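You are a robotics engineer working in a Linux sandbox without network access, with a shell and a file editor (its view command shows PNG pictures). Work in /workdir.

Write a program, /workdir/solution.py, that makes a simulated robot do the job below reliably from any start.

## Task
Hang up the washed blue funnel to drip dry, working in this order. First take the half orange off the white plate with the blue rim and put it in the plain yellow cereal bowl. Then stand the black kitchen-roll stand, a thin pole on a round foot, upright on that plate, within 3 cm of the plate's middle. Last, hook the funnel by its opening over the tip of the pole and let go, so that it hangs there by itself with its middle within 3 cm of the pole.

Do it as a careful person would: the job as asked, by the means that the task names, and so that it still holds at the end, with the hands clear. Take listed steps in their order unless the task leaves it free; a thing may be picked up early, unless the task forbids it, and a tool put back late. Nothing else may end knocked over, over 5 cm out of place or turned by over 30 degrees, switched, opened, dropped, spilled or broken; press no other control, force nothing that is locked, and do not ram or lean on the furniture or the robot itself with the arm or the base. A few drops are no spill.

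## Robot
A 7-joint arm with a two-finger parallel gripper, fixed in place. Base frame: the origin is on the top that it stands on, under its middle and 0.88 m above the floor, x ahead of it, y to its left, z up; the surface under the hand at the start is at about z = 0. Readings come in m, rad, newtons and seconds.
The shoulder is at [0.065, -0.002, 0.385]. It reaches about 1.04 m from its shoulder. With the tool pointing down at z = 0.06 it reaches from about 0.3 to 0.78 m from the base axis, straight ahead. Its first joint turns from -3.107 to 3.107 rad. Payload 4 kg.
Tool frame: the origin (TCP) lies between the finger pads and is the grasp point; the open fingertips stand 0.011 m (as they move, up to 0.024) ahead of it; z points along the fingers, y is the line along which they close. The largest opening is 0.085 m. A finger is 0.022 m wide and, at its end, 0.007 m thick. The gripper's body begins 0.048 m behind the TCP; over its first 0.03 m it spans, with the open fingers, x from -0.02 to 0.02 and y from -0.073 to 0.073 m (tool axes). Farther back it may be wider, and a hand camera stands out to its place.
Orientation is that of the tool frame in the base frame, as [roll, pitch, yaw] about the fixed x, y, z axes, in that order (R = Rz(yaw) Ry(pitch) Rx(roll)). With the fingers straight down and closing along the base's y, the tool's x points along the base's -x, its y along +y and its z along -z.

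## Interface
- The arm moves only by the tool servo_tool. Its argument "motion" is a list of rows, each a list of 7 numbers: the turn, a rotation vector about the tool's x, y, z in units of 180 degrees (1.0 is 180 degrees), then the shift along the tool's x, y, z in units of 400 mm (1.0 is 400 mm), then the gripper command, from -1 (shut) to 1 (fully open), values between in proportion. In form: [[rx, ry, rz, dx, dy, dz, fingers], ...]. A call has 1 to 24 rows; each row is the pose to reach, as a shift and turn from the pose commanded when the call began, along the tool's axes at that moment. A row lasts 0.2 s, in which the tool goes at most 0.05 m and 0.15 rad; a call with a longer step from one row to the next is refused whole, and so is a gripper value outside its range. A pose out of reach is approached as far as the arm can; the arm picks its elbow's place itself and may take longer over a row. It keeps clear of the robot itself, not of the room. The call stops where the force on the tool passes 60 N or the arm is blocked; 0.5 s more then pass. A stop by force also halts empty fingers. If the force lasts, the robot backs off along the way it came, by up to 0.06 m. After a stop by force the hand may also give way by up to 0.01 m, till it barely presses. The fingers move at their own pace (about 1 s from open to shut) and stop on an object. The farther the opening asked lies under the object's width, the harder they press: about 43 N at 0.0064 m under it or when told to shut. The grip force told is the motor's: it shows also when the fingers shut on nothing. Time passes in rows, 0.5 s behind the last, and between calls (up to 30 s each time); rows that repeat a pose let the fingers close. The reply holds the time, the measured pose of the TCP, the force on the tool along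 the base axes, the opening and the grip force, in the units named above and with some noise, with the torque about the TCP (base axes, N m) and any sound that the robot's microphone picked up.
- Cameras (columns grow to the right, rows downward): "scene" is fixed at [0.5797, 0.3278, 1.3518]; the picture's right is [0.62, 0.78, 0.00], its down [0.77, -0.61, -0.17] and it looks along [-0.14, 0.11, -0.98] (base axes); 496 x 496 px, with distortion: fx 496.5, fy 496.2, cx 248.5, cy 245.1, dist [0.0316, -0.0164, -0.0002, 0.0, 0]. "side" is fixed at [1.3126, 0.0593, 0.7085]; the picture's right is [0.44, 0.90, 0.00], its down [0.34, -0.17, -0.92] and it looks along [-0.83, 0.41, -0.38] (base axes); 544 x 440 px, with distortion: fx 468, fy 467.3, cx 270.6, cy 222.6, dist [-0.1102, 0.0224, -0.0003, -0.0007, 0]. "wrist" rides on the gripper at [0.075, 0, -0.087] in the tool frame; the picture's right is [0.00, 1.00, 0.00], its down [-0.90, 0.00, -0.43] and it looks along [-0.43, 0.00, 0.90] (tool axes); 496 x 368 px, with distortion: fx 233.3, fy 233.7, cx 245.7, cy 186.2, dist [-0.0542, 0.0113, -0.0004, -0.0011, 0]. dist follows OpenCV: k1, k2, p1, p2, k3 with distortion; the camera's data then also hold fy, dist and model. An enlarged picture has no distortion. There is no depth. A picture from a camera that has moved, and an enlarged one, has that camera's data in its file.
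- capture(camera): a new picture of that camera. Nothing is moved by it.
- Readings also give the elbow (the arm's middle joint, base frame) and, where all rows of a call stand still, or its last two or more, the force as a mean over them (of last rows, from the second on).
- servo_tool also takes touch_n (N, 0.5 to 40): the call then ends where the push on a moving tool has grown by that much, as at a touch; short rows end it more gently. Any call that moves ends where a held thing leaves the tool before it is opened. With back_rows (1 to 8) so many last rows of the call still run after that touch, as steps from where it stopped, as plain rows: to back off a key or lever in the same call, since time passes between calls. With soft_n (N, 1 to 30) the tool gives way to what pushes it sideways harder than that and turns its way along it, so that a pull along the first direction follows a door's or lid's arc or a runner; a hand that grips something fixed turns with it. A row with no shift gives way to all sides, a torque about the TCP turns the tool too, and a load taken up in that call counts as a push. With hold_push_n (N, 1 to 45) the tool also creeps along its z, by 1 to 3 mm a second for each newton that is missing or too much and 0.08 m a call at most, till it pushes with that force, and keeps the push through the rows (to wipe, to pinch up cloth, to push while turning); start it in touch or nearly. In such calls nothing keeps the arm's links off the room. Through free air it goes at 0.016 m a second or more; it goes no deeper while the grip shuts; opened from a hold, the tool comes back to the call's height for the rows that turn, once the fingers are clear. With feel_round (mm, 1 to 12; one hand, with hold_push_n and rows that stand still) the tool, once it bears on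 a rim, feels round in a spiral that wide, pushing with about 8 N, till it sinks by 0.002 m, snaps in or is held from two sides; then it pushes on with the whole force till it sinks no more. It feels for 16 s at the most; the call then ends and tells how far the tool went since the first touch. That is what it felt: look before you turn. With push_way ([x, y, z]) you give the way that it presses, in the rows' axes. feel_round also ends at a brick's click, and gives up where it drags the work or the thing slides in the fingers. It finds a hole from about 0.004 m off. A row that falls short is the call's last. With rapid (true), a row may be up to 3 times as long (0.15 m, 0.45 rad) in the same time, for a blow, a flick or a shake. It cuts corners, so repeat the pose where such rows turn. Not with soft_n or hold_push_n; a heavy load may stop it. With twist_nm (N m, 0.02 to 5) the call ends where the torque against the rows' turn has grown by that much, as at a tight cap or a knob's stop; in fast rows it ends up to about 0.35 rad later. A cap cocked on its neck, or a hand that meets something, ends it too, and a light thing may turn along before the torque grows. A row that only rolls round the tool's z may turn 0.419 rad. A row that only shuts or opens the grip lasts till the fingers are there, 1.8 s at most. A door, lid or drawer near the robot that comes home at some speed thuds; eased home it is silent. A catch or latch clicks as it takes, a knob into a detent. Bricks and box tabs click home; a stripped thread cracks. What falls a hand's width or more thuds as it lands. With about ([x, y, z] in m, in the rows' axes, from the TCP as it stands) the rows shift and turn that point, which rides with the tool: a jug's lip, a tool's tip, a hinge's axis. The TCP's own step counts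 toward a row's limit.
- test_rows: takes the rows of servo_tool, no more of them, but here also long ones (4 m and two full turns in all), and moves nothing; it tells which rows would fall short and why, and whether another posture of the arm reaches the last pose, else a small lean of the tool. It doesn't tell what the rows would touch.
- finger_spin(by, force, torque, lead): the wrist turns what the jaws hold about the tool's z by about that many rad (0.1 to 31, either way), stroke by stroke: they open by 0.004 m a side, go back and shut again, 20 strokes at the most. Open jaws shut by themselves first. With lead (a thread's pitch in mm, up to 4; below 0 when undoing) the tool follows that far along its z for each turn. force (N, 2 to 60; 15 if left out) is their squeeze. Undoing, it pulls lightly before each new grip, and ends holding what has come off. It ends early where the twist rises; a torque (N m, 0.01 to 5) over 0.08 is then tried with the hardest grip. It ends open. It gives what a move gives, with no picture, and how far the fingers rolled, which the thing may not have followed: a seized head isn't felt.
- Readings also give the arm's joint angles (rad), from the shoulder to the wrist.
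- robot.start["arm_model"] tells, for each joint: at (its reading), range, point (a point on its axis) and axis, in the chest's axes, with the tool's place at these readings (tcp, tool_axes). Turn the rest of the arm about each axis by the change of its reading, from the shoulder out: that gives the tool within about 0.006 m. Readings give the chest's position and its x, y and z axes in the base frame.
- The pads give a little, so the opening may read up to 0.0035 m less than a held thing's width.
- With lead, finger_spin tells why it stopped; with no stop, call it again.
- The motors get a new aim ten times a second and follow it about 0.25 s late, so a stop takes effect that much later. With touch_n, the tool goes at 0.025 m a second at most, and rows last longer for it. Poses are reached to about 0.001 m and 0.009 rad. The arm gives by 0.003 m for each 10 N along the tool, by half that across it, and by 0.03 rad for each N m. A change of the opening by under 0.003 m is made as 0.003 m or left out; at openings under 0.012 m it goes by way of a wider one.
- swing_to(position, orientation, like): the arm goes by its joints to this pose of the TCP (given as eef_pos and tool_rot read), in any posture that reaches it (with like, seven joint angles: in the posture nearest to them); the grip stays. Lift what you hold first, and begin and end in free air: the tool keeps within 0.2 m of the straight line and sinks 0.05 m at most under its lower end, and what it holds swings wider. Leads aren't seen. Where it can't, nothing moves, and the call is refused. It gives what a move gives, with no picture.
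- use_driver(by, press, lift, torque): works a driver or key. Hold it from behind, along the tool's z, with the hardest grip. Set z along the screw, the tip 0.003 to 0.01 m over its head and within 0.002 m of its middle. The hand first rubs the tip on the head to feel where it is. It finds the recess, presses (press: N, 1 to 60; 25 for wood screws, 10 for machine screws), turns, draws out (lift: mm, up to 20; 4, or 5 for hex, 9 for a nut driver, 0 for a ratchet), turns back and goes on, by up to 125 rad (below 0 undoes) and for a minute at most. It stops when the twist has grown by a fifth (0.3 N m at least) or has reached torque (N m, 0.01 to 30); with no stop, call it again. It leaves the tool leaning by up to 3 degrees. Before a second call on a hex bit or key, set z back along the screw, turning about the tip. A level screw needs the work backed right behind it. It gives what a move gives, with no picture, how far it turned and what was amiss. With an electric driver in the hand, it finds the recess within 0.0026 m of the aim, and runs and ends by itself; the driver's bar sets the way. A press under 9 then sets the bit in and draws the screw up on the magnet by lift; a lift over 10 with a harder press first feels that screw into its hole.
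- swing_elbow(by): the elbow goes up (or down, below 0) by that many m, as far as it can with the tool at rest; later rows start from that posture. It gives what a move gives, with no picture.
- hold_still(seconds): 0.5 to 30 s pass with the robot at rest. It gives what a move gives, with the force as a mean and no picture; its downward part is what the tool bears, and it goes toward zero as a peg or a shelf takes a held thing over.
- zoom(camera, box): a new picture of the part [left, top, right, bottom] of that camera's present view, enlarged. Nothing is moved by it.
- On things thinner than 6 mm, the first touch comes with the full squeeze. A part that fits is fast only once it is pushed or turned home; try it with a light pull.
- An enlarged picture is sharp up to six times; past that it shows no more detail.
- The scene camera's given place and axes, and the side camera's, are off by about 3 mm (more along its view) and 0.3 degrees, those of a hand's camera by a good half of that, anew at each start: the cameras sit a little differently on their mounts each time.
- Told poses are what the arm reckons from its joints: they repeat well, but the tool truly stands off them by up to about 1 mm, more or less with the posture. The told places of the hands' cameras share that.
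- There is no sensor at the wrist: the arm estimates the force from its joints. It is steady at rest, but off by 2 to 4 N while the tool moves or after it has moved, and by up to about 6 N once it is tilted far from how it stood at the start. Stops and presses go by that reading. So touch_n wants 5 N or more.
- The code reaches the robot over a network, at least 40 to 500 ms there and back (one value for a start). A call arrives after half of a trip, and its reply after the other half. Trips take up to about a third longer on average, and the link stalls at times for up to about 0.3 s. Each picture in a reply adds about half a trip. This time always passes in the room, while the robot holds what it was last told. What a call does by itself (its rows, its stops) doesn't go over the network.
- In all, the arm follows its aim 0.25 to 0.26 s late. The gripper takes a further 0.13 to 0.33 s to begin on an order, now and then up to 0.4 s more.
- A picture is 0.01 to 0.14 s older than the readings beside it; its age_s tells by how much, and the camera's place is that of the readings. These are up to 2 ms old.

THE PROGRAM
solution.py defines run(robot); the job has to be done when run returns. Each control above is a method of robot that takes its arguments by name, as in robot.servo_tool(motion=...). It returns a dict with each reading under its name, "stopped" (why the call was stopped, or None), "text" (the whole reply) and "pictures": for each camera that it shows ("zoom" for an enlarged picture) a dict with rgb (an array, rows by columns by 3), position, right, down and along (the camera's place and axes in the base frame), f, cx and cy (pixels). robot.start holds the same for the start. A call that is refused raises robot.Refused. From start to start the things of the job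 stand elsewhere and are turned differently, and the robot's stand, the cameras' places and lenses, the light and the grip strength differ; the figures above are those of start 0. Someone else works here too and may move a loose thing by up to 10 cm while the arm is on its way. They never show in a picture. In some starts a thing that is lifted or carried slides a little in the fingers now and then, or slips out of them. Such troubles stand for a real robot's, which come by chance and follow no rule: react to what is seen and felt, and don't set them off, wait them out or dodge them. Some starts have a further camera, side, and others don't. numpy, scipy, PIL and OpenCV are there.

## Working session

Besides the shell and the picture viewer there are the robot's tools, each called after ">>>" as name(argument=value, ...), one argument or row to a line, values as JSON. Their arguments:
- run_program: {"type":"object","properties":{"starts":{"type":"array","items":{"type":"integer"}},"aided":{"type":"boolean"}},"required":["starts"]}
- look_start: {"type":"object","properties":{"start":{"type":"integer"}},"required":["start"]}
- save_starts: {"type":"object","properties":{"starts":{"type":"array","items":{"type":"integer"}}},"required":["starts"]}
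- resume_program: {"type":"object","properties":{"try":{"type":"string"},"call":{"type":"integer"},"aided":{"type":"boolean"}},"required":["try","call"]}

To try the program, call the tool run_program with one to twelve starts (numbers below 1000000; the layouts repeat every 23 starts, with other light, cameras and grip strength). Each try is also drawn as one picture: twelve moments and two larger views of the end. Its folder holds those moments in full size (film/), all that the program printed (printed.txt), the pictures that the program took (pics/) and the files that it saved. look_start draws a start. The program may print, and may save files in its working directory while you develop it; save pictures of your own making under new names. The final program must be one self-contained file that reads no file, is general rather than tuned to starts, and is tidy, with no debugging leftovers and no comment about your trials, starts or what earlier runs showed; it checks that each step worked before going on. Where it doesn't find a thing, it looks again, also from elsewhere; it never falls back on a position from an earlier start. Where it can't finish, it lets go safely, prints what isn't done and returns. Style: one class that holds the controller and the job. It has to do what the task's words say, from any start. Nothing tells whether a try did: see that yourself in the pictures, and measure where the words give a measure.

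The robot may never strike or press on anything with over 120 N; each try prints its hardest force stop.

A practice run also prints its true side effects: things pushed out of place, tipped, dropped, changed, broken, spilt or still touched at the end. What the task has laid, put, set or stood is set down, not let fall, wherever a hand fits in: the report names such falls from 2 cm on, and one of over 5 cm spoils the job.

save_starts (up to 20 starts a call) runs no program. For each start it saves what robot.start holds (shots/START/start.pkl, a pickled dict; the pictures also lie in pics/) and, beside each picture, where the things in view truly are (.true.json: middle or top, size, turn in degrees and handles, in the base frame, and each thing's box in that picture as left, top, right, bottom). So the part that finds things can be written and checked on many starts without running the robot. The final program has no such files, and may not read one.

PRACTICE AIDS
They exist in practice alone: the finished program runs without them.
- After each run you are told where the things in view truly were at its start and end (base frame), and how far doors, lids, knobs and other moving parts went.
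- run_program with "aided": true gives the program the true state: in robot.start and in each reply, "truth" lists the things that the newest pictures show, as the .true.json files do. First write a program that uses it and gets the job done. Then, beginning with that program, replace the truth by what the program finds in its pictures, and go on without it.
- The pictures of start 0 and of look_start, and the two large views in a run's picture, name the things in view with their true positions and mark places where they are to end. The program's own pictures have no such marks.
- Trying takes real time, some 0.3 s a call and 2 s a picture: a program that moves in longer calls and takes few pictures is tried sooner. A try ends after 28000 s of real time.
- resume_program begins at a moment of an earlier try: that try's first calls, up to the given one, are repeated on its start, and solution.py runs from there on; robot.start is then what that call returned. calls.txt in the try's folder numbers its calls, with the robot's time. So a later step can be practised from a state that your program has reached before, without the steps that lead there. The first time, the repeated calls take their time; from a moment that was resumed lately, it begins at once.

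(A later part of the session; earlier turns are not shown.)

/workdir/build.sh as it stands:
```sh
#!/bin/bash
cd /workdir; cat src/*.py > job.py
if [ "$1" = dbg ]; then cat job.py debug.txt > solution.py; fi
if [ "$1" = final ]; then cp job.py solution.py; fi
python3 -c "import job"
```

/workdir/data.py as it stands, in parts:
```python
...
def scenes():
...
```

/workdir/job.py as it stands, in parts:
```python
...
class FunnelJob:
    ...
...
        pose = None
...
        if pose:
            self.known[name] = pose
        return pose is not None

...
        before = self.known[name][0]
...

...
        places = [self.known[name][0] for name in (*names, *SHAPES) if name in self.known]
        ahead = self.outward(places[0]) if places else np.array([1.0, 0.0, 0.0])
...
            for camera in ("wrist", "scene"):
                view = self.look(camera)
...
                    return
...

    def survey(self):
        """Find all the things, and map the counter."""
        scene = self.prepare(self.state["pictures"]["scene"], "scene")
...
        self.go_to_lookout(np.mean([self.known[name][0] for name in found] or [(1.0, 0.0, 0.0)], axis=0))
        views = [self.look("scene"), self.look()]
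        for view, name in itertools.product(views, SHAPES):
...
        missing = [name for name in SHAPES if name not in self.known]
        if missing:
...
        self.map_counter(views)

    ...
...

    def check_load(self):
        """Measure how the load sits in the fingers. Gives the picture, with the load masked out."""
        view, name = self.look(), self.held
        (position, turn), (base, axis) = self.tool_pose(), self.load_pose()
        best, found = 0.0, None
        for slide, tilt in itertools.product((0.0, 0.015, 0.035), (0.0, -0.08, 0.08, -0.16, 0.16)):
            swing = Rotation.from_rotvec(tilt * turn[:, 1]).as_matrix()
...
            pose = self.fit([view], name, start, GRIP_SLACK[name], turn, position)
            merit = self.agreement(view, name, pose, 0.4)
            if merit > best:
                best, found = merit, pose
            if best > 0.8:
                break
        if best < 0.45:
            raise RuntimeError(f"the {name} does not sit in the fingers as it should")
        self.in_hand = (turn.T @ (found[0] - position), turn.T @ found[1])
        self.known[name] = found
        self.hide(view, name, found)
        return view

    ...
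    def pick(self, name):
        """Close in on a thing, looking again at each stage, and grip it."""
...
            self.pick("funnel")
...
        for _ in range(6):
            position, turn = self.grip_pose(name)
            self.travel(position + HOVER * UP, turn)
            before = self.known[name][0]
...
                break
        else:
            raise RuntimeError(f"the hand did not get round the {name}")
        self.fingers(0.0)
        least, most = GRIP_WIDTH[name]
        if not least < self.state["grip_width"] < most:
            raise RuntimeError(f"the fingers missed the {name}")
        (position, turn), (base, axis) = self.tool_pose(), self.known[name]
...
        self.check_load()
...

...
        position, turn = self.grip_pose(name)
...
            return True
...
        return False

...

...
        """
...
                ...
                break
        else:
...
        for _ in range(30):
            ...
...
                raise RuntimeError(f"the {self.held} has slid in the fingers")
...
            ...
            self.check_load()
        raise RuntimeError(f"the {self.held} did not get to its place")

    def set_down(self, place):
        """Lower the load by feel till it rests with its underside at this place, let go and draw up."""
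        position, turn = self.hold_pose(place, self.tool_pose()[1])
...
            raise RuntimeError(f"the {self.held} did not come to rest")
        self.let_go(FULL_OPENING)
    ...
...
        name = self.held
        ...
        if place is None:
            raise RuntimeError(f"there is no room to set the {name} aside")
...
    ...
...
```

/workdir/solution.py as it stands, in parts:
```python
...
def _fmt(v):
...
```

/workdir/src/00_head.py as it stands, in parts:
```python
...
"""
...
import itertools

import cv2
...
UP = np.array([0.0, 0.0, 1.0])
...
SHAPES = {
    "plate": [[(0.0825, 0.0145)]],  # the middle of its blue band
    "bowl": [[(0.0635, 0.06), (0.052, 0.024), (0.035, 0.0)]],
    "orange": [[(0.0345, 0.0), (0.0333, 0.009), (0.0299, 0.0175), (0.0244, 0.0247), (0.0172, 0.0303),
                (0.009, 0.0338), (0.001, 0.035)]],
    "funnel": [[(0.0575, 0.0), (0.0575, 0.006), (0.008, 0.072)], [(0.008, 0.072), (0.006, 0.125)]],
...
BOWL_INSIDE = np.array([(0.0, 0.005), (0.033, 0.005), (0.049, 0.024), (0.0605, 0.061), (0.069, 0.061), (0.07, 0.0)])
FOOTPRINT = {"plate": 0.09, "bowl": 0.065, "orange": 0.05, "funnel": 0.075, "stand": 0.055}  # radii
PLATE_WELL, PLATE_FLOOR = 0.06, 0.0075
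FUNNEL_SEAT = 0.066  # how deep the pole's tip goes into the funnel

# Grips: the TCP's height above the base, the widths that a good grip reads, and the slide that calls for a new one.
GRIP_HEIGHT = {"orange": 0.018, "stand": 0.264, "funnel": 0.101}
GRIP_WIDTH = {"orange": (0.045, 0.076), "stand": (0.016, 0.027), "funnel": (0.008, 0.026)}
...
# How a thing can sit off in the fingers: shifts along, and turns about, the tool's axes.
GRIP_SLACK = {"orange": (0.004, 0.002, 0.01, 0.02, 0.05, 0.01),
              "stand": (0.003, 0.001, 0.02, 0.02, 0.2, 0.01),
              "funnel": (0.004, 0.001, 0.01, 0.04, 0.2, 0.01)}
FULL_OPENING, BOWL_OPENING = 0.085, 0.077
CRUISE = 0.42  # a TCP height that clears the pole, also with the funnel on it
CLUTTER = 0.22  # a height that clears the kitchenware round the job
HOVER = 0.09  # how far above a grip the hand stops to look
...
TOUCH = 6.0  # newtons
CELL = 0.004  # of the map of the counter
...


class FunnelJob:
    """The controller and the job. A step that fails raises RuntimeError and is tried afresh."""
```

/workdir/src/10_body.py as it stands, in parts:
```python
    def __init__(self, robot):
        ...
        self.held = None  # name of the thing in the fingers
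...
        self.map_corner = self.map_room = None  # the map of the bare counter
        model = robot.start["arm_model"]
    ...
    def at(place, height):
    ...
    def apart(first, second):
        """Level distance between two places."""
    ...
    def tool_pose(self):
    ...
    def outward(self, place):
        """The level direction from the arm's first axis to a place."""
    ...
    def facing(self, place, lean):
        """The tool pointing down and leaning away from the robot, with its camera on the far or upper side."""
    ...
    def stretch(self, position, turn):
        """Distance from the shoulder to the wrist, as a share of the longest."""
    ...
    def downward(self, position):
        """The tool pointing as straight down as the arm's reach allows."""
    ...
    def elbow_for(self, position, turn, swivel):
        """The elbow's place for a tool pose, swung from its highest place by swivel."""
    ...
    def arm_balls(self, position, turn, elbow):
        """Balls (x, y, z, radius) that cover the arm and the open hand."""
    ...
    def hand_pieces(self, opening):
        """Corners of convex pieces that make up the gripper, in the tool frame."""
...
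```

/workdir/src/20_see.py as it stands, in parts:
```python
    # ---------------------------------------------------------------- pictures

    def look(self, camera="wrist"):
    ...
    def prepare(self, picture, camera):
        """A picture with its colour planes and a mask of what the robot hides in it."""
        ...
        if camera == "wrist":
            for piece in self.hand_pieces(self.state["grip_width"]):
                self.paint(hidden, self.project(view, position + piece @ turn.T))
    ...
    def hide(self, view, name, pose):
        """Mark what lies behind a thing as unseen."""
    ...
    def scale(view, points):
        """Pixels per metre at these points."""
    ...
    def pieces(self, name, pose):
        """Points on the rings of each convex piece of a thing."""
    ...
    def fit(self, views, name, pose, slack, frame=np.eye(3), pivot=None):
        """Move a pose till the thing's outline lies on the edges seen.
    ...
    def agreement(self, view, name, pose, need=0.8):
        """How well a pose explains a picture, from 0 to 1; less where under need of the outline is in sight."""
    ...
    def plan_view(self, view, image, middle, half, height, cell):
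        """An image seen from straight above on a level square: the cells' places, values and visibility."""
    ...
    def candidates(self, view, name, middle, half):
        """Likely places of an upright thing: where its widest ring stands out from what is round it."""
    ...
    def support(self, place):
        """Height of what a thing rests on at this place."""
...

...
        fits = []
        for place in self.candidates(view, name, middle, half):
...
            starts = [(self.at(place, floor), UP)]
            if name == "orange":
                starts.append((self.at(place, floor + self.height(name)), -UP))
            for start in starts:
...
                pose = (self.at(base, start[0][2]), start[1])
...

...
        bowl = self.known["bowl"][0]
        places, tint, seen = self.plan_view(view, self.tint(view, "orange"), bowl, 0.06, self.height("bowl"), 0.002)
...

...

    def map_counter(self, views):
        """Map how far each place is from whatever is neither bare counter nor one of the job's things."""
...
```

```bash
cd /workdir; python3 - <<'E'
s=open('src/00_head.py').read()
s=s.replace('import itertools\n','import contextlib\nimport itertools\n')
s=s.replace('"orange": 0.035, "funnel": 0.075','"orange": 0.05, "funnel": 0.075')
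s=s.replace('''and the slide that it can afford.''','''and the slide that calls for a new one.''')
s=s.replace('GRIP_RESERVE = {"orange": 0.012, "stand": 0.03, "funnel": 0.025}','GRIP_SLIDE = {"orange": 0.0045, "stand": 0.02, "funnel": 0.012}')
s=s.replace('''TOUCH = 6.0''','''SKIM = 0.026  # a height of carrying that just clears the plate's rim
TOUCH = 6.0''')
s=s.replace('''CELL = 0.004  # of the map of the counter
''','''CELL = 0.004  # of the map of the counter
SETBACKS = 20  # how many the job may suffer before it is given up
''')
open('src/00_head.py','w').write(s)
s=open('src/10_body.py').read()
s=s.replace('''        self.in_hand = None  # its pose in the tool frame
''','''        self.in_hand = self.as_gripped = None  # its pose in the tool frame, now and when it was taken
        self.fallen = set()  # things that left the fingers unasked and have not been set down since
''')
open('src/10_body.py','w').write(s)
s=open('src/20_see.py').read()
a=s.index('    def spot('); b=s.index('    def map_counter')
s=s[:a]+'''    def spot(self, view, name, middle, half, need):
        """The pose of a thing within half of the middle, or None. It is taken as level unless that fits badly."""
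        fits = []
        for place in self.candidates(view, name, middle, half):
            floor = self.support(place) if name in GRIP_HEIGHT else 0.0
            starts = [(self.at(place, floor), UP)]
            if name == "orange":
                starts.append((self.at(place, floor + self.height(name)), -UP))
            for start in starts:
                base, _ = self.fit([view], name, start, (0.03, 0.03, 1e-4, 1e-4, 1e-4, 1e-4))
                pose = (self.at(base, start[0][2]), start[1])
                fits.append((self.agreement(view, name, pose, need), pose))
        merit, pose = max(fits, key=lambda entry: entry[0], default=(0.0, None))
        if name in GRIP_HEIGHT and 0.2 < merit < 0.8 and self.scale(view, pose[0]) > 450:
            tilted = pose
            for _ in range(3):
                tilted = self.fit([view], name, tilted, (0.01, 0.01, 0.005, 0.15, 0.15, 1e-4))
            if self.agreement(view, name, tilted, need) > max(merit + 0.12, 0.65):
                return tilted
        return pose if merit > 0.55 else None

    def spot_in_bowl(self, view):
        """The orange's pose if the bowl's opening shows a good patch of it, else None."""
        bowl = self.known["bowl"][0]
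        places, tint, seen = self.plan_view(view, self.tint(view, "orange"), bowl, 0.06, self.height("bowl"), 0.002)
        inside = seen & (np.linalg.norm(places[..., :2] - bowl[:2], axis=2) < 0.055)
        return (self.at(bowl, BOWL_INSIDE[0, 1]), UP) if tint[inside].sum() * 0.002 ** 2 > 0.0005 else None

    def spot_on_pole(self, view, need):
        """The funnel's pose if it hangs on the pole, else None."""
        base, axis = self.known["stand"]
        tip = base + self.height("stand") * axis
        pose = (tip - FUNNEL_SEAT * UP, UP)
        for _ in range(2):
            pose = self.fit([view], "funnel", pose, (0.005, 0.005, 0.004, 0.2, 0.2, 1e-4), pivot=tip)
        return pose if self.agreement(view, "funnel", pose, need) > 0.55 else None

'''+s[b:]
open('src/20_see.py','w').write(s)
E
cat > src/30_plan.py <<'E'
    # ---------------------------------------------------------------- planning

    @staticmethod
    def steps(route, length):
        """Tool poses along a route from its first on, no more than length, or three times that in radians, apart."""
        poses = []
        for (start, turn), (end, last) in zip(route, route[1:]):
            spin = Rotation.from_matrix(turn.T @ last).as_rotvec()
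            count = 1 + int(max(np.linalg.norm(end - start), np.linalg.norm(spin) / 3) / length)
            poses += [(start + share * (end - start), turn @ Rotation.from_rotvec(share * spin).as_matrix())
                      for share in np.arange(1, count + 1) / count]
        return poses

    def sweep(self, *route):
        """Balls that cover the arm and its load along a route of tool poses."""
        balls = []
        for position, turn in self.steps(route, 0.02):
            balls += [self.arm_balls(position, turn, self.elbow_for(position, turn, swivel)) for swivel in (-0.3, 0.3)]
            if self.held:
                load = position + np.vstack(self.pieces(self.held, self.in_hand))[::4] @ turn.T
                balls.append(np.column_stack([load, np.full(len(load), 0.005)]))
        return np.vstack(balls)

    @staticmethod
    def gaps(balls, name, places, margin):
        """For an upright thing at each of these places: the level gap to the balls, grown by a margin."""
        rings = np.vstack([np.linspace(first, second, 24) for piece in SHAPES[name]
                           for first, second in zip(piece, piece[1:])])
        chords = (balls[:, 3:] + margin) ** 2 - (balls[:, 2:3] - places[0, 2] - rings[:, 1]) ** 2
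        keep_out = np.where(chords > 0, rings[:, 0] + np.sqrt(np.abs(chords)), -np.inf).max(axis=1)
        near = np.isfinite(keep_out)
        return np.min(cdist(places[:, :2], balls[near, :2]) - keep_out[near], axis=1, initial=1.0)

    def clearance(self, balls, names=("stand", "funnel", "bowl"), margin=0.004):
        """The least gap between the balls and those of these things that are known and not in the hand."""
        return min((self.gaps(balls, name, self.known[name][0][None], margin)[0]
                    for name in names if name in self.known and name != self.held), default=1.0)

    def within_reach(self, position, turn):
        """A tool pose shifted toward or away from the robot as far as the arm's reach needs."""
        while self.stretch(position, turn) > 0.985 and self.apart(position, self.shoulder) > 0.3:
            position = position - 0.003 * self.outward(position)
        while self.stretch(position, turn) < 0.355:
            position = position + 0.003 * self.outward(position)
        return position, turn

    def overhead(self, position, turn):
        return self.within_reach(self.at(position, max(position[2], CRUISE)), turn)

    def parking(self, name, balls=None):
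        """A near place on the bare counter for a thing, clear of the others and of the balls, or None."""
        start = self.at(self.known[name][0], 0.0)
        ticks = np.arange(-0.25, 0.255, 0.01)
        places = start + np.array(list(itertools.product(ticks, ticks, [0.0])))
        ways = start + np.linspace(0, 1, 20)[:, None, None] * (places - start)
        spare = np.minimum(self.room(places[None])[0] - FOOTPRINT[name],
                           0.7 - np.linalg.norm((places - self.shoulder)[:, :2], axis=1))
        cost = 0.04 * np.linalg.norm(places - start, axis=1)
        for other, (base, _) in self.known.items():
            if other != name:
                gaps = np.linalg.norm(ways[..., :2] - base[:2], axis=2) - FOOTPRINT[name] - FOOTPRINT[other]
                spare = np.minimum(spare, gaps[-1] - 0.01)
                cost += 0.02 * (gaps.min(axis=0) < min(gaps[0, 0], 0.0) - 0.005)
        if balls is not None:
            spare = np.minimum(spare, self.gaps(balls, name, places, 0.012))
        merit = np.where(spare > -0.006, np.minimum(spare, 0.02) - cost, -np.inf)
        return places[np.argmax(merit)] if np.isfinite(merit.max()) else None

    def grip_pose(self, name):
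        """The tool pose from which to close on a thing, turned to keep the hand off its neighbours."""
        base, axis = self.known[name]
        if name == "orange":  # by its rim, the fingertips just off the floor
            position = self.at(base, max(base[2] - 0.006, self.support(base) + GRIP_HEIGHT[name]))
            plain = self.downward(position)
            position = position + 0.011 * abs(plain[2, 0]) * UP
        else:
            position = base + GRIP_HEIGHT[name] * axis
            plain = self.swing(UP, axis) @ self.downward(position)
        others = [other for other in ("stand", "funnel", "bowl") if other != name]

        def merit(yaw):
            turn = Rotation.from_rotvec(yaw * UP).as_matrix() @ plain
            if yaw and not 0.36 < self.stretch(position, turn) < 0.985:
                return -np.inf
            spare = self.clearance(self.sweep((position + HOVER * UP, turn), (position, turn)), others)
            if position[2] < CLUTTER:
                spare = min(spare, self.room(position + np.array([[[-0.05], [0.05]]]) * turn[:, 1]).min() - 0.02)
            return min(spare, 0.005) - 0.002 * abs(yaw) - 0.02 * abs(axis @ turn[:, 1]) * (name == "orange")

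        return position, Rotation.from_rotvec(max(np.linspace(-1.5, 1.5, 7), key=merit) * UP).as_matrix() @ plain

    def hold_pose(self, place, turn=None):
        """The tool pose, nearest to this turn, that holds the load level with its underside at the place."""
        offset, axis = self.in_hand
        turn = self.facing(place, 0.0) if turn is None else turn
        way_up = np.sign((turn @ axis)[2])
        turn = self.swing(turn @ axis, way_up * UP) @ turn
        return self.within_reach(place + (way_up < 0) * self.height(self.held) * UP - turn @ offset, turn)

    def end_of_lane(self):
        """How far toward the bowl the orange can skim the counter, with room left to grip it anew."""
        start, funnel, bowl = (self.at(self.known[name][0], SKIM) for name in ("orange", "funnel", "bowl"))
        places = np.linspace(start, bowl, 80)
        free = [min(self.apart(place, funnel), self.apart(place, bowl)) > 0.15
                and self.apart(place, self.shoulder) < 0.68 for place in places]
        return places[max(0, np.argmin(free) - 1)]

    def bowl_vantage(self):
        """A tool pose, higher than the funnel, from which the hand's camera sees the bowl past the orange."""
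        bowl = self.known["bowl"][0]
        return self.at(bowl - 0.16 * self.outward(bowl), 0.18), self.facing(bowl, 0.6)

    def way_into_bowl(self, in_hand):
        """Tool poses that lead the orange closely over the bowl's rim, and last as low as hand and reach allow."""
        bowl = self.known["bowl"][0]
        hand = np.vstack([np.linspace(first, second, 10) for opening in (0.066, BOWL_OPENING)
                          for piece in self.hand_pieces(opening) for first, second in itertools.combinations(piece, 2)])
        points = np.vstack([hand, *self.pieces("orange", in_hand)])
        shifts = np.arange(-0.08, 0.01, 0.002)[:, None] * self.outward(bowl)

        def heights(turn, margins):
            """How low the TCP can go at each shift from the bowl's middle."""
            turned = points @ turn.T
            radii = cdist(-shifts[:, :2], turned[:, :2])
            return np.max(np.interp(radii + margins, *BOWL_INSIDE.T) + margins - turned[:, 2], axis=1)

        ends = []
        for lean in np.radians(np.arange(0, 70, 2)):
            turn = self.facing(bowl, lean)
            middle = turn @ (in_hand[0] + 0.013 * in_hand[1])
            for index, height in enumerate(heights(turn, 0.002 * (np.arange(len(points)) < len(hand)))):
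                position, off_middle = self.at(bowl + shifts[index], height), self.apart(shifts[index], -middle)
                if off_middle < 0.025 and self.stretch(position, turn) < 0.995:
                    ends.append((height + middle[2] + 0.1 * off_middle, index, position, turn))
        if not ends:
            raise RuntimeError("the bowl is out of reach")
        _, index, position, turn = min(ends, key=lambda end: end[0])
        over = np.maximum.accumulate(heights(turn, 0.005)[index::-1]) + 0.004
        return [(self.at(bowl + shift, height), turn)
                for shift, height in zip(shifts[index::-7], over[::7])][::-1] + [(position, turn)]

E
cat > src/40_move.py <<'E'
    # ---------------------------------------------------------------- moving

    def servo(self, poses, **options):
        position, turn = self.tool_pose()
        rows = [[*Rotation.from_matrix(turn.T @ pose[1]).as_rotvec() / np.pi, *turn.T @ (pose[0] - position) / 0.4,
                 2 * self.opening / FULL_OPENING - 1] for pose in poses]
        self.state = self.robot.servo_tool(motion=np.array(rows).tolist(), **options)

    def move(self, *route, pace=0.04, guarded=False):
        """Go through tool poses in straight lines. A guarded move ends at a touch, and tells whether it did."""
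        poses = self.steps((self.tool_pose(), *route), pace)
        for first in range(0, len(poses), 23):
            leg = poses[first:first + 23]
            self.servo(leg + leg[-1:], **({"touch_n": TOUCH} if guarded else {}))
            stopped = self.state["stopped"] or ""
            if self.held and ("left the tool" in stopped or not self.holding()):
                raise RuntimeError(f"the {self.held} has slipped out of the fingers")
            if guarded and "changed by as much as was asked" in stopped:
                return True
            if stopped:
                raise RuntimeError(f"a move was {stopped}")
        if np.linalg.norm(self.tool_pose()[0] - route[-1][0]) > 0.015:
            raise RuntimeError("a move fell short")
        return False

    def fingers(self, opening):
        self.opening = opening
        self.servo([self.tool_pose()] * 3)

    def rise(self, by):
        position, turn = self.tool_pose()
        self.move(self.within_reach(position + by * UP, turn), pace=0.02)

    def travel(self, position, turn):
        """Go to a tool pose: straight where the way is clear and short or high, else over the top."""
        start, goal = self.tool_pose(), (position, turn)
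        straight = self.apart(start[0], position) < 0.12 or min(start[0][2], position[2]) > CLUTTER + 0.1
        if not straight or self.clearance(self.sweep(start, goal), margin=0.012) < 0:
            self.move(self.overhead(*start))
            self.move(self.overhead(*goal))
        self.move(goal)

    def go_to_lookout(self, place):
        """Swing the empty hand high over the way to a place, the arm in its working posture."""
        ahead = self.outward(place)
        position = self.at(self.shoulder + 0.42 * ahead, 0.48)
        self.state = self.robot.swing_to(
            position=position.tolist(),
            orientation=Rotation.from_matrix(self.facing(position, 0.3)).as_euler("xyz").tolist(),
            like=[float(np.arctan2(ahead[1], ahead[0])), 0.2, 0.0, 1.4, 0.0, 1.3, 0.0])
        self.fingers(FULL_OPENING)

E
cat > src/50_handle.py <<'E'
    # ---------------------------------------------------------------- keeping track of the things

    def notice(self, view, name, need=0.4):
        """Look for a thing in a picture, first where it belongs and where it was, and tell whether it is there."""
        pose = None
        if name == "orange" and "bowl" in self.known:
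            pose = self.spot_in_bowl(view)
        if name == "funnel" and "stand" in self.known:
            pose = self.spot_on_pole(view, need)
        if name in self.known:
            pose = pose or self.spot(view, name, self.known[name][0], 0.14, need)
        pose = pose or self.spot(view, name, self.shoulder, 1.15, 0.8)
        if pose:
            self.known[name] = pose
        return pose is not None

    def has_moved(self, view, name, limit):
        """Tell whether a thing is more than the limit from where it was, or not in sight."""
        before = self.known[name][0]
        return not self.notice(view, name) or self.apart(self.known[name][0], before) > limit

    def search(self, *names):
        """Look for things with the hand's camera and the fixed one, from one lookout after another."""
        places = [self.known[name][0] for name in (*names, *SHAPES) if name in self.known]
        ahead = self.outward(places[0]) if places else np.array([1.0, 0.0, 0.0])
        for bearing, reach, height in ((0.0, 0.45, 0.48), (0.0, 0.7, CRUISE), (0.0, 0.35, CRUISE), (0.6, 0.45, 0.48),
                                       (-0.6, 0.45, 0.48), (-1.2, 0.45, 0.48)):
            position = self.at(self.shoulder + reach * Rotation.from_rotvec(bearing * UP).apply(ahead), height)
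            self.travel(position, self.facing(position, reach - 0.1))
            for camera in ("wrist", "scene"):
                view = self.look(camera)
                names = [name for name in names if not self.notice(view, name, 0.6)]
                if not names:
                    return
        raise LookupError(f"the {names[0]} is not to be found where the hand could take it")

    def survey(self):
        """Find all the things, and map the counter."""
        scene = self.prepare(self.state["pictures"]["scene"], "scene")
        found = [name for name in SHAPES if self.notice(scene, name, 0.8)]
        self.go_to_lookout(np.mean([self.known[name][0] for name in found] or [(1.0, 0.0, 0.0)], axis=0))
        views = [self.look("scene"), self.look()]
        for view, name in itertools.product(views, SHAPES):
            self.notice(view, name, 0.8)
        missing = [name for name in SHAPES if name not in self.known]
        if missing:
            self.search(*missing)
            views += [self.look("scene"), self.look()]
        self.map_counter(views)

    def holding(self):
        return self.held is not None and self.state["grip_width"] > GRIP_WIDTH[self.held][0]

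    def load_pose(self):
        position, turn = self.tool_pose()
        return position + turn @ self.in_hand[0], turn @ self.in_hand[1]

    def underside(self):
        """The load's place, at the height of its lowest point."""
        return self.at(self.load_pose()[0], np.vstack(self.pieces(self.held, self.load_pose()))[:, 2].min())

    def check_load(self):
        """Measure how the load sits in the fingers. Gives the picture, with the load masked out."""
        view, name = self.look(), self.held
        (position, turn), (base, axis) = self.tool_pose(), self.load_pose()
        best, found = 0.0, None
        for slide, tilt in itertools.product((0.0, 0.015, 0.035), (0.0, -0.08, 0.08, -0.16, 0.16)):
            swing = Rotation.from_rotvec(tilt * turn[:, 1]).as_matrix()
            start = (position + swing @ (base - position - slide * UP), swing @ axis)
            pose = self.fit([view], name, start, GRIP_SLACK[name], turn, position)
            merit = self.agreement(view, name, pose, 0.4)
            if merit > best:
                best, found = merit, pose
            if best > 0.8:
                break
        if best < 0.45:
            raise RuntimeError(f"the {name} does not sit in the fingers as it should")
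        self.in_hand = (turn.T @ (found[0] - position), turn.T @ found[1])
        self.known[name] = found
        self.hide(view, name, found)
        return view

    # ---------------------------------------------------------------- handling

    def pick(self, name):
        """Close in on a thing, looking again at each stage, and grip it."""
        if name == "stand" and self.funnel_hangs():
            self.pick("funnel")
            self.set_aside()
        for _ in range(6):
            position, turn = self.grip_pose(name)
            self.travel(position + HOVER * UP, turn)
            before = self.known[name][0]
            if not self.notice(self.look(), name):
                self.search(name)
            elif self.apart(self.known[name][0], before) < 0.008 and self.get_round(name):
                break
        else:
            raise RuntimeError(f"the hand did not get round the {name}")
        self.fingers(0.0)
        least, most = GRIP_WIDTH[name]
        if not least < self.state["grip_width"] < most:
            raise RuntimeError(f"the fingers missed the {name}")
        (position, turn), (base, axis) = self.tool_pose(), self.known[name]
        self.held, self.in_hand = name, (turn.T @ (base - position), turn.T @ axis)
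        self.check_load()
        self.as_gripped = self.in_hand

    def get_round(self, name):
        """Lower the open hand round a thing by feel. If the thing is not between the fingers then, draw back."""
        position, turn = self.grip_pose(name)
        self.move((position + (HOVER - 0.02) * UP, turn))
        if self.move((position, turn), guarded=True):
            self.rise(0.005)
        deep = self.tool_pose()[0][2] - self.known[name][0][2] < GRIP_HEIGHT[name] + 0.01
        if deep and not self.has_moved(self.look(), name, 0.005):
            return True
        self.move((position + HOVER * UP, turn))
        return False

    def carry(self, place, hop, press_on=0.0):
        """Bring the load's underside over a place, as low as the way allows, in hops with a look after each.

        A load that has slid in the fingers ends this, unless less than press_on of the way is left.
        """
        start = self.underside()
        room = self.room(np.linspace(start, place, 30)[None])[0]
        cluttered = room.min() < min(0.7 * FOOTPRINT[self.held], room[0] - 0.005, room[-1] - 0.005)
        for height in np.maximum((place[2], 0.09, 0.15, CLUTTER, 0.34), CLUTTER if cluttered else place[2]):
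            way = self.sweep(self.hold_pose(self.at(start, height)), self.hold_pose(self.at(place, height)))
            if self.clearance(way) >= 0:
                break
        else:
            raise RuntimeError(f"the {self.held}'s way is barred")
        for _ in range(30):
            here = self.underside()
            left = self.apart(here, place)
            if left >= press_on and np.linalg.norm(self.in_hand[0] - self.as_gripped[0]) > GRIP_SLIDE[self.held]:
                raise RuntimeError(f"the {self.held} has slid in the fingers")
            if here[2] < height - 0.008:
                target = here
            elif left > 0.005:
                target = here + (place - here) * min(1.0, hop / left)
            else:
                return
            self.move(self.hold_pose(self.at(target, height)), pace=0.02)
            self.check_load()
        raise RuntimeError(f"the {self.held} did not get to its place")

    def set_down(self, place):
        """Lower the load by feel till it rests with its underside at this place, let go and draw up."""
        position, turn = self.hold_pose(place, self.tool_pose()[1])
        if not self.move((position - 0.015 * UP, turn), guarded=True):
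            raise RuntimeError(f"the {self.held} did not come to rest")
        self.let_go(FULL_OPENING)
        self.rise(HOVER)

    def let_go(self, opening):
        self.known[self.held] = self.load_pose()
        self.fallen.discard(self.held)
        self.held = None
        self.fingers(opening)

    def set_aside(self, balls=None):
        """Stand the load on a near bare place that is clear of the balls."""
        name = self.held
        self.known[name] = self.load_pose()
        place = self.parking(name, balls)
        if place is None:
            raise RuntimeError(f"there is no room to set the {name} aside")
        self.carry(self.at(place, max(self.underside()[2], SKIM)), 0.05, np.inf if balls is None else 0.06)
        self.set_down(place)
        if not self.notice(self.look(), name):
            self.search(name)

    def free_hand(self):
        """Set down what is still held, on a bare place or else where it is, and draw the open hand up."""
        self.state = self.robot.hold_still(seconds=1.0)
        for put_away in (self.set_aside, lambda: self.set_down(self.at(self.underside(), 0.0))):
            with contextlib.suppress(RuntimeError):
                if self.holding():
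                    put_away()
        lost, self.held = self.held, None
        if lost:
            self.fallen.add(lost)
            self.known[lost] = (self.at(self.load_pose()[0], 0.0), UP)
        if self.opening < FULL_OPENING:
            self.fingers(FULL_OPENING)
            with contextlib.suppress(RuntimeError):
                self.rise(HOVER)
        return lost

E
cat > src/60_job.py <<'E'
    # ---------------------------------------------------------------- the job

    def clear_the_way(self):
        """Set aside the stand or the funnel where the arm would meet it on its way to the bowl."""
        grip, vantage, end = self.grip_pose("orange"), self.bowl_vantage(), self.end_of_lane()
        level = self.downward(end)
        needed = np.vstack([self.sweep(self.overhead(*grip), grip),
                            self.sweep(vantage, *self.way_into_bowl((GRIP_HEIGHT["orange"] * UP, -UP)))])
        wanted = np.vstack([needed, self.sweep(grip, (end + 0.02 * UP, level), (self.at(end, 0.18), level), vantage)])
        for name, margin in (("stand", 0.01), ("funnel", 0.002)):
            balls = needed if self.parking(name, wanted) is None else wanted
            if self.clearance(balls, [name], margin) < 0:
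                self.pick(name)
                self.set_aside(balls)

    def put_orange_in_bowl(self):
        self.clear_the_way()
        self.pick("orange")
        self.carry(self.end_of_lane(), 0.1)
        for _ in range(5):
            (position, turn), vantage = self.tool_pose(), self.bowl_vantage()
            route = (self.within_reach(self.at(position, max(position[2], vantage[0][2])), turn), vantage)
            if self.clearance(self.sweep(*route)) < 0:
                self.travel(*vantage)
            else:
                self.move(*route)
            if self.has_moved(self.check_load(), "bowl", 0.03):
                continue
            *entry, release = self.way_into_bowl(self.in_hand)
            if self.clearance(self.sweep(vantage, *entry, release), ["stand", "funnel"], 0.0) < -0.005:
                raise RuntimeError("the way into the bowl is barred")
            self.move(*entry, pace=0.035)
            self.move(release, guarded=True)
            if self.tool_pose()[0][2] < release[0][2] + 0.012 and not self.has_moved(self.check_load(), "bowl", 0.012):
                break
        else:
            raise RuntimeError("the hand did not get into the bowl")
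        self.let_go(BOWL_OPENING)
        position, turn = release
        self.move((position + 0.06 * UP, turn), pace=0.015)
        self.opening = FULL_OPENING
        self.move((self.at(position - 0.04 * self.outward(position), 0.17), turn))
        view = self.look()
        if not (self.notice(view, "bowl") and self.notice(view, "orange")):
            self.search("bowl", "orange")

    def put_stand_on_plate(self):
        self.pick("stand")
        self.notice(self.look("scene"), "plate", 0.8)
        for _ in range(4):
            self.carry(self.at(self.known["plate"][0], SKIM), 0.04, 0.1)
            if not self.has_moved(self.check_load(), "plate", 0.004):
                break
        else:
            raise RuntimeError("the plate is not under the stand")
        self.set_down(self.at(self.known["plate"][0], PLATE_FLOOR))
        view = self.look()
        if not (self.notice(view, "plate") and self.notice(view, "stand")):
            self.search("plate", "stand")

    def hang_funnel(self):
        self.pick("funnel")
        stand = self.known["stand"][0]
        away = self.outward(stand) if self.funnel_hangs() else self.at(self.underside() - stand, 0.0)
        beside = stand + 0.2 * away / np.linalg.norm(away)
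        self.carry(self.at(beside, SKIM), 0.15)
        # With the hand turned crosswise its camera sees the stand past the funnel.
        crosswise = Rotation.from_rotvec(-np.pi / 2 * UP).as_matrix() @ self.facing(beside, 0.0)
        self.move(self.hold_pose(beside + (self.height("stand") + 0.025) * UP, crosswise))
        if not self.notice(self.check_load(), "stand") or not self.stand_is_on_plate():
            raise RuntimeError("the stand is not where it was set")
        base, axis = self.known["stand"]
        tip = base + self.height("stand") * axis
        self.move(*(self.hold_pose(self.at(place, tip[2] + 0.025), crosswise) for place in (beside, tip, tip)),
                  self.hold_pose(tip - (FUNNEL_SEAT - 0.025) * UP, crosswise), pace=0.03)
        self.set_down(tip - FUNNEL_SEAT * UP)
        self.inspect()

    def inspect(self):
        """Draw the hand well clear and look at all that was done."""
        stand = self.known["stand"][0]
        position = self.at(stand + 0.15 * self.outward(stand), 0.5)
        self.travel(position, self.facing(position, 0.0))
        view = self.look()
        if self.notice(view, "funnel") and self.funnel_hangs():
            self.hide(view, "funnel", self.known["funnel"])
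            self.notice(view, "plate")
            self.notice(view, "stand")
        else:
            self.search("plate", "stand", "funnel")
        view = self.look("scene")
        if self.notice(view, "bowl", 0.8):
            self.notice(view, "orange", 0.8)

    def orange_is_in_bowl(self):
        return self.apart(self.known["orange"][0], self.known["bowl"][0]) < 0.04

    def stand_is_on_plate(self):
        base, axis = self.known["stand"]
        return self.apart(base, self.known["plate"][0]) < 0.02 and axis[2] > 0.995

    def funnel_hangs(self):
        base, axis = self.known["funnel"]
        return base[2] > 0.2 and self.apart(base + 0.06 * axis, self.known["stand"][0]) < 0.02

    def steps_left(self):
        """The steps that are not done by what was last seen, in their order, each with the words for that."""
        steps = [(self.orange_is_in_bowl, self.put_orange_in_bowl, "the half orange is not in the bowl"),
                 (lambda: self.stand_is_on_plate() and "stand" not in self.fallen, self.put_stand_on_plate,
                  "the stand is not set upright on the plate"),
                 (lambda: self.funnel_hangs() and "funnel" not in self.fallen, self.hang_funnel,
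                  "the funnel is not hung on the pole")]
        return [(step, words) for done, step, words in steps if len(self.known) < len(SHAPES) or not done()]

    def work(self):
        troubles = (RuntimeError, self.robot.Refused)
        try:
            self.survey()
            for _ in range(3 + SETBACKS):
                if not self.steps_left():
                    break
                try:
                    self.steps_left()[0][0]()
                except troubles as trouble:
                    print(f"Setback: {trouble}.")
                    lost = self.free_hand()
                    if lost:
                        self.search(lost)
        except (LookupError, *troubles) as trouble:
            print(f"Giving up: {trouble}.")
            self.free_hand()
        if "orange" in self.fallen and self.orange_is_in_bowl():
            print("The half orange fell into the bowl; it was not set down.")
        left = [words for _, words in self.steps_left()]
        print(f"Not done: {'; '.join(left)}." if left else "Done.")


def run(robot):
    FunnelJob(robot).work()
E
python3 - <<'E'
s=open('/workdir/debug.txt').read()
s=s.replace("'recover', 'search'","'free_hand', 'set_aside', 'inspect', 'search'").replace("pick carry set_down recover search","pick carry set_down free_hand set_aside inspect search").replace(" release_pose'","'")
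s=s.replace("' slide %.4f ' % self.slide()","' slide %.4f ' % (np.linalg.norm(self.in_hand[0]-self.as_gripped[0]) if self.as_gripped else 0)")
s=s.replace("self.state['time']), name, _fmt(a),","self.state['time']), name, _fmt(a[-1:] if name == 'move' else a),")
s=s.replace("print('STOP', v['text'],","print('STOP', v['eef_pos'], v['grip_width'], v['stopped'], v.get('heard'),")
open('/workdir/debug.txt','w').write(s)
E
./build.sh dbg; cat > t13.py <<'E'
from data import *; import job,time,cv2,sys; from job import *
class R: pass
for d,st,T in list(scenes())[:23]:
    r=R(); r.start=st; J=job.FunnelJob(r)
    vs=J.prepare(r.start['pictures']['scene'],'scene')
    for n in SHAPES: J.notice(vs,n,.8)
    J.map_counter([vs])
    for n in SHAPES: J.known[n]=(T[n][0],UP)
    b=J.known['bowl'][0]; u=J.outward(b); v=np.cross(UP,u); out=[]
    def aside(balls):
        n=out[-1]; p=J.parking(n,balls); out.append(None if p is None else ('lat %.3f d %.2f room %.3f'%((p-J.shoulder)@v,(p-J.shoulder)@u,J.room(p[None,None])[0,0]),len(balls)))
        if p is not None: J.known[n]=(p,UP)
    J.pick=out.append; J.set_aside=aside; t0=time.time()
    J.clear_the_way(); t=time.time()-t0
    W=J.way_into_bowl((GRIP_HEIGHT["orange"] * UP, -UP))
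    print(d[6:],out,'end %.2f'%J.apart(J.end_of_lane(),J.shoulder),'f %.3f'%J.clearance(J.sweep(J.bowl_vantage(),*W),['funnel'],0),[(round((p-b)@u*1000),round(p[2]*1000)) for p,_ in W],'%.1fs'%t)
E
python3 t13.py
```

```text
0 ['stand', ('lat -0.111 d 0.52 room 0.076', 13956)] end 0.56 f 0.052 [(-78, 109), (-64, 109), (-50, 105), (-36, 86), (-22, 82), (-8, 74), (-8, 63)] 0.5s
1 ['stand', ('lat -0.127 d 0.49 room 0.082', 13558)] end 0.58 f 0.095 [(-74, 107), (-60, 107), (-46, 107), (-32, 87), (-18, 82), (-4, 73), (-4, 57)] 0.6s
2 ['stand', ('lat -0.133 d 0.50 room 0.076', 14194)] end 0.55 f 0.071 [(-76, 108), (-62, 108), (-48, 103), (-34, 86), (-20, 82), (-6, 73), (-6, 62)] 0.7s
3 ['stand', ('lat -0.129 d 0.50 room 0.079', 13514)] end 0.58 f 0.074 [(-70, 105), (-56, 105), (-42, 105), (-28, 86), (-14, 80), (0, 72), (0, 56)] 0.6s
4 ['stand', ('lat -0.100 d 0.46 room 0.054', 13768)] end 0.57 f 0.068 [(-72, 108), (-58, 108), (-44, 102), (-30, 85), (-16, 80), (-2, 72), (-2, 61)] 0.7s
5 ['stand', ('lat -0.115 d 0.54 room 0.080', 13770)] end 0.57 f 0.049 [(-74, 108), (-60, 108), (-46, 102), (-32, 86), (-18, 81), (-4, 73), (-4, 61)] 0.7s
6 ['stand', ('lat -0.109 d 0.56 room 0.086', 13306)] end 0.56 f 0.068 [(-74, 107), (-60, 107), (-46, 107), (-32, 87), (-18, 82), (-4, 73), (-4, 57)] 0.7s
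7 ['stand', ('lat -0.120 d 0.52 room 0.079', 13954)] end 0.57 f 0.060 [(-76, 108), (-62, 108), (-48, 103), (-34, 86), (-20, 82), (-6, 73), (-6, 62)] 0.7s
8 ['stand', ('lat -0.119 d 0.55 room 0.107', 13348)] end 0.57 f 0.055 [(-68, 104), (-54, 104), (-40, 104), (-26, 86), (-12, 79), (2, 72), (2, 55)] 0.7s
9 ['stand', ('lat -0.125 d 0.55 room 0.130', 13704)] end 0.58 f 0.083 [(-72, 108), (-58, 108), (-44, 102), (-30, 85), (-16, 80), (-2, 72), (-2, 62)] 0.7s
10 ['stand', ('lat -0.109 d 0.53 room 0.078', 13358)] end 0.56 f 0.065 [(-70, 107), (-56, 107), (-42, 103), (-28, 85), (-14, 79), (0, 72), (0, 57)] 0.6s
11 ['stand', ('lat -0.123 d 0.51 room 0.089', 13560)] end 0.58 f 0.060 [(-68, 104), (-54, 104), (-40, 104), (-26, 86), (-12, 79), (2, 72), (2, 55)] 0.6s
12 ['stand', ('lat -0.151 d 0.54 room 0.076', 13574)] end 0.57 f 0.056 [(-72, 108), (-58, 108), (-44, 101), (-30, 85), (-16, 80), (-2, 73), (-2, 60)] 0.7s
13 ['stand', ('lat -0.111 d 0.55 room 0.086', 13314)] end 0.56 f 0.068 [(-74, 107), (-60, 107), (-46, 107), (-32, 87), (-18, 82), (-4, 73), (-4, 57)] 0.6s
14 ['stand', ('lat -0.158 d 0.55 room 0.099', 13570)] end 0.57 f 0.081 [(-74, 106), (-60, 106), (-46, 106), (-32, 87), (-18, 82), (-4, 73), (-4, 57)] 0.7s
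15 ['stand', ('lat 0.114 d 0.47 room 0.051', 13768)] end 0.56 f 0.050 [(-76, 108), (-62, 108), (-48, 103), (-34, 86), (-20, 82), (-6, 73), (-6, 62)] 0.5s
16 ['stand', ('lat -0.116 d 0.56 room 0.080', 13554)] end 0.56 f 0.048 [(-72, 108), (-58, 108), (-44, 101), (-30, 85), (-16, 80), (-2, 73), (-2, 60)] 0.5s
17 ['stand', ('lat -0.117 d 0.51 room 0.081', 13978)] end 0.57 f 0.061 [(-76, 108), (-62, 108), (-48, 103), (-34, 86), (-20, 82), (-6, 73), (-6, 62)] 0.5s
18 ['stand', ('lat -0.126 d 0.50 room 0.078', 13760)] end 0.58 f 0.044 [(-68, 102), (-54, 102), (-40, 102), (-26, 86), (-12, 80), (2, 72), (2, 55)] 0.4s
19 ['stand', ('lat -0.120 d 0.51 room 0.079', 13376)] end 0.57 f 0.064 [(-70, 105), (-56, 105), (-42, 105), (-28, 86), (-14, 80), (0, 72), (0, 56)] 0.6s
20 ['stand', ('lat -0.115 d 0.53 room 0.085', 13756)] end 0.57 f 0.049 [(-68, 103), (-54, 103), (-40, 103), (-26, 86), (-12, 79), (2, 72), (2, 55)] 0.7s
21 ['stand', ('lat -0.114 d 0.55 room 0.080', 13534)] end 0.56 f 0.045 [(-74, 108), (-60, 108), (-46, 108), (-32, 86), (-18, 82), (-4, 73), (-4, 59)] 0.4s
22 ['stand', ('lat -0.121 d 0.51 room 0.082', 13726)] end 0.58 f 0.070 [(-74, 108), (-60, 108), (-46, 102), (-32, 86), (-18, 81), (-4, 73), (-4, 61)] 0.5s
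```

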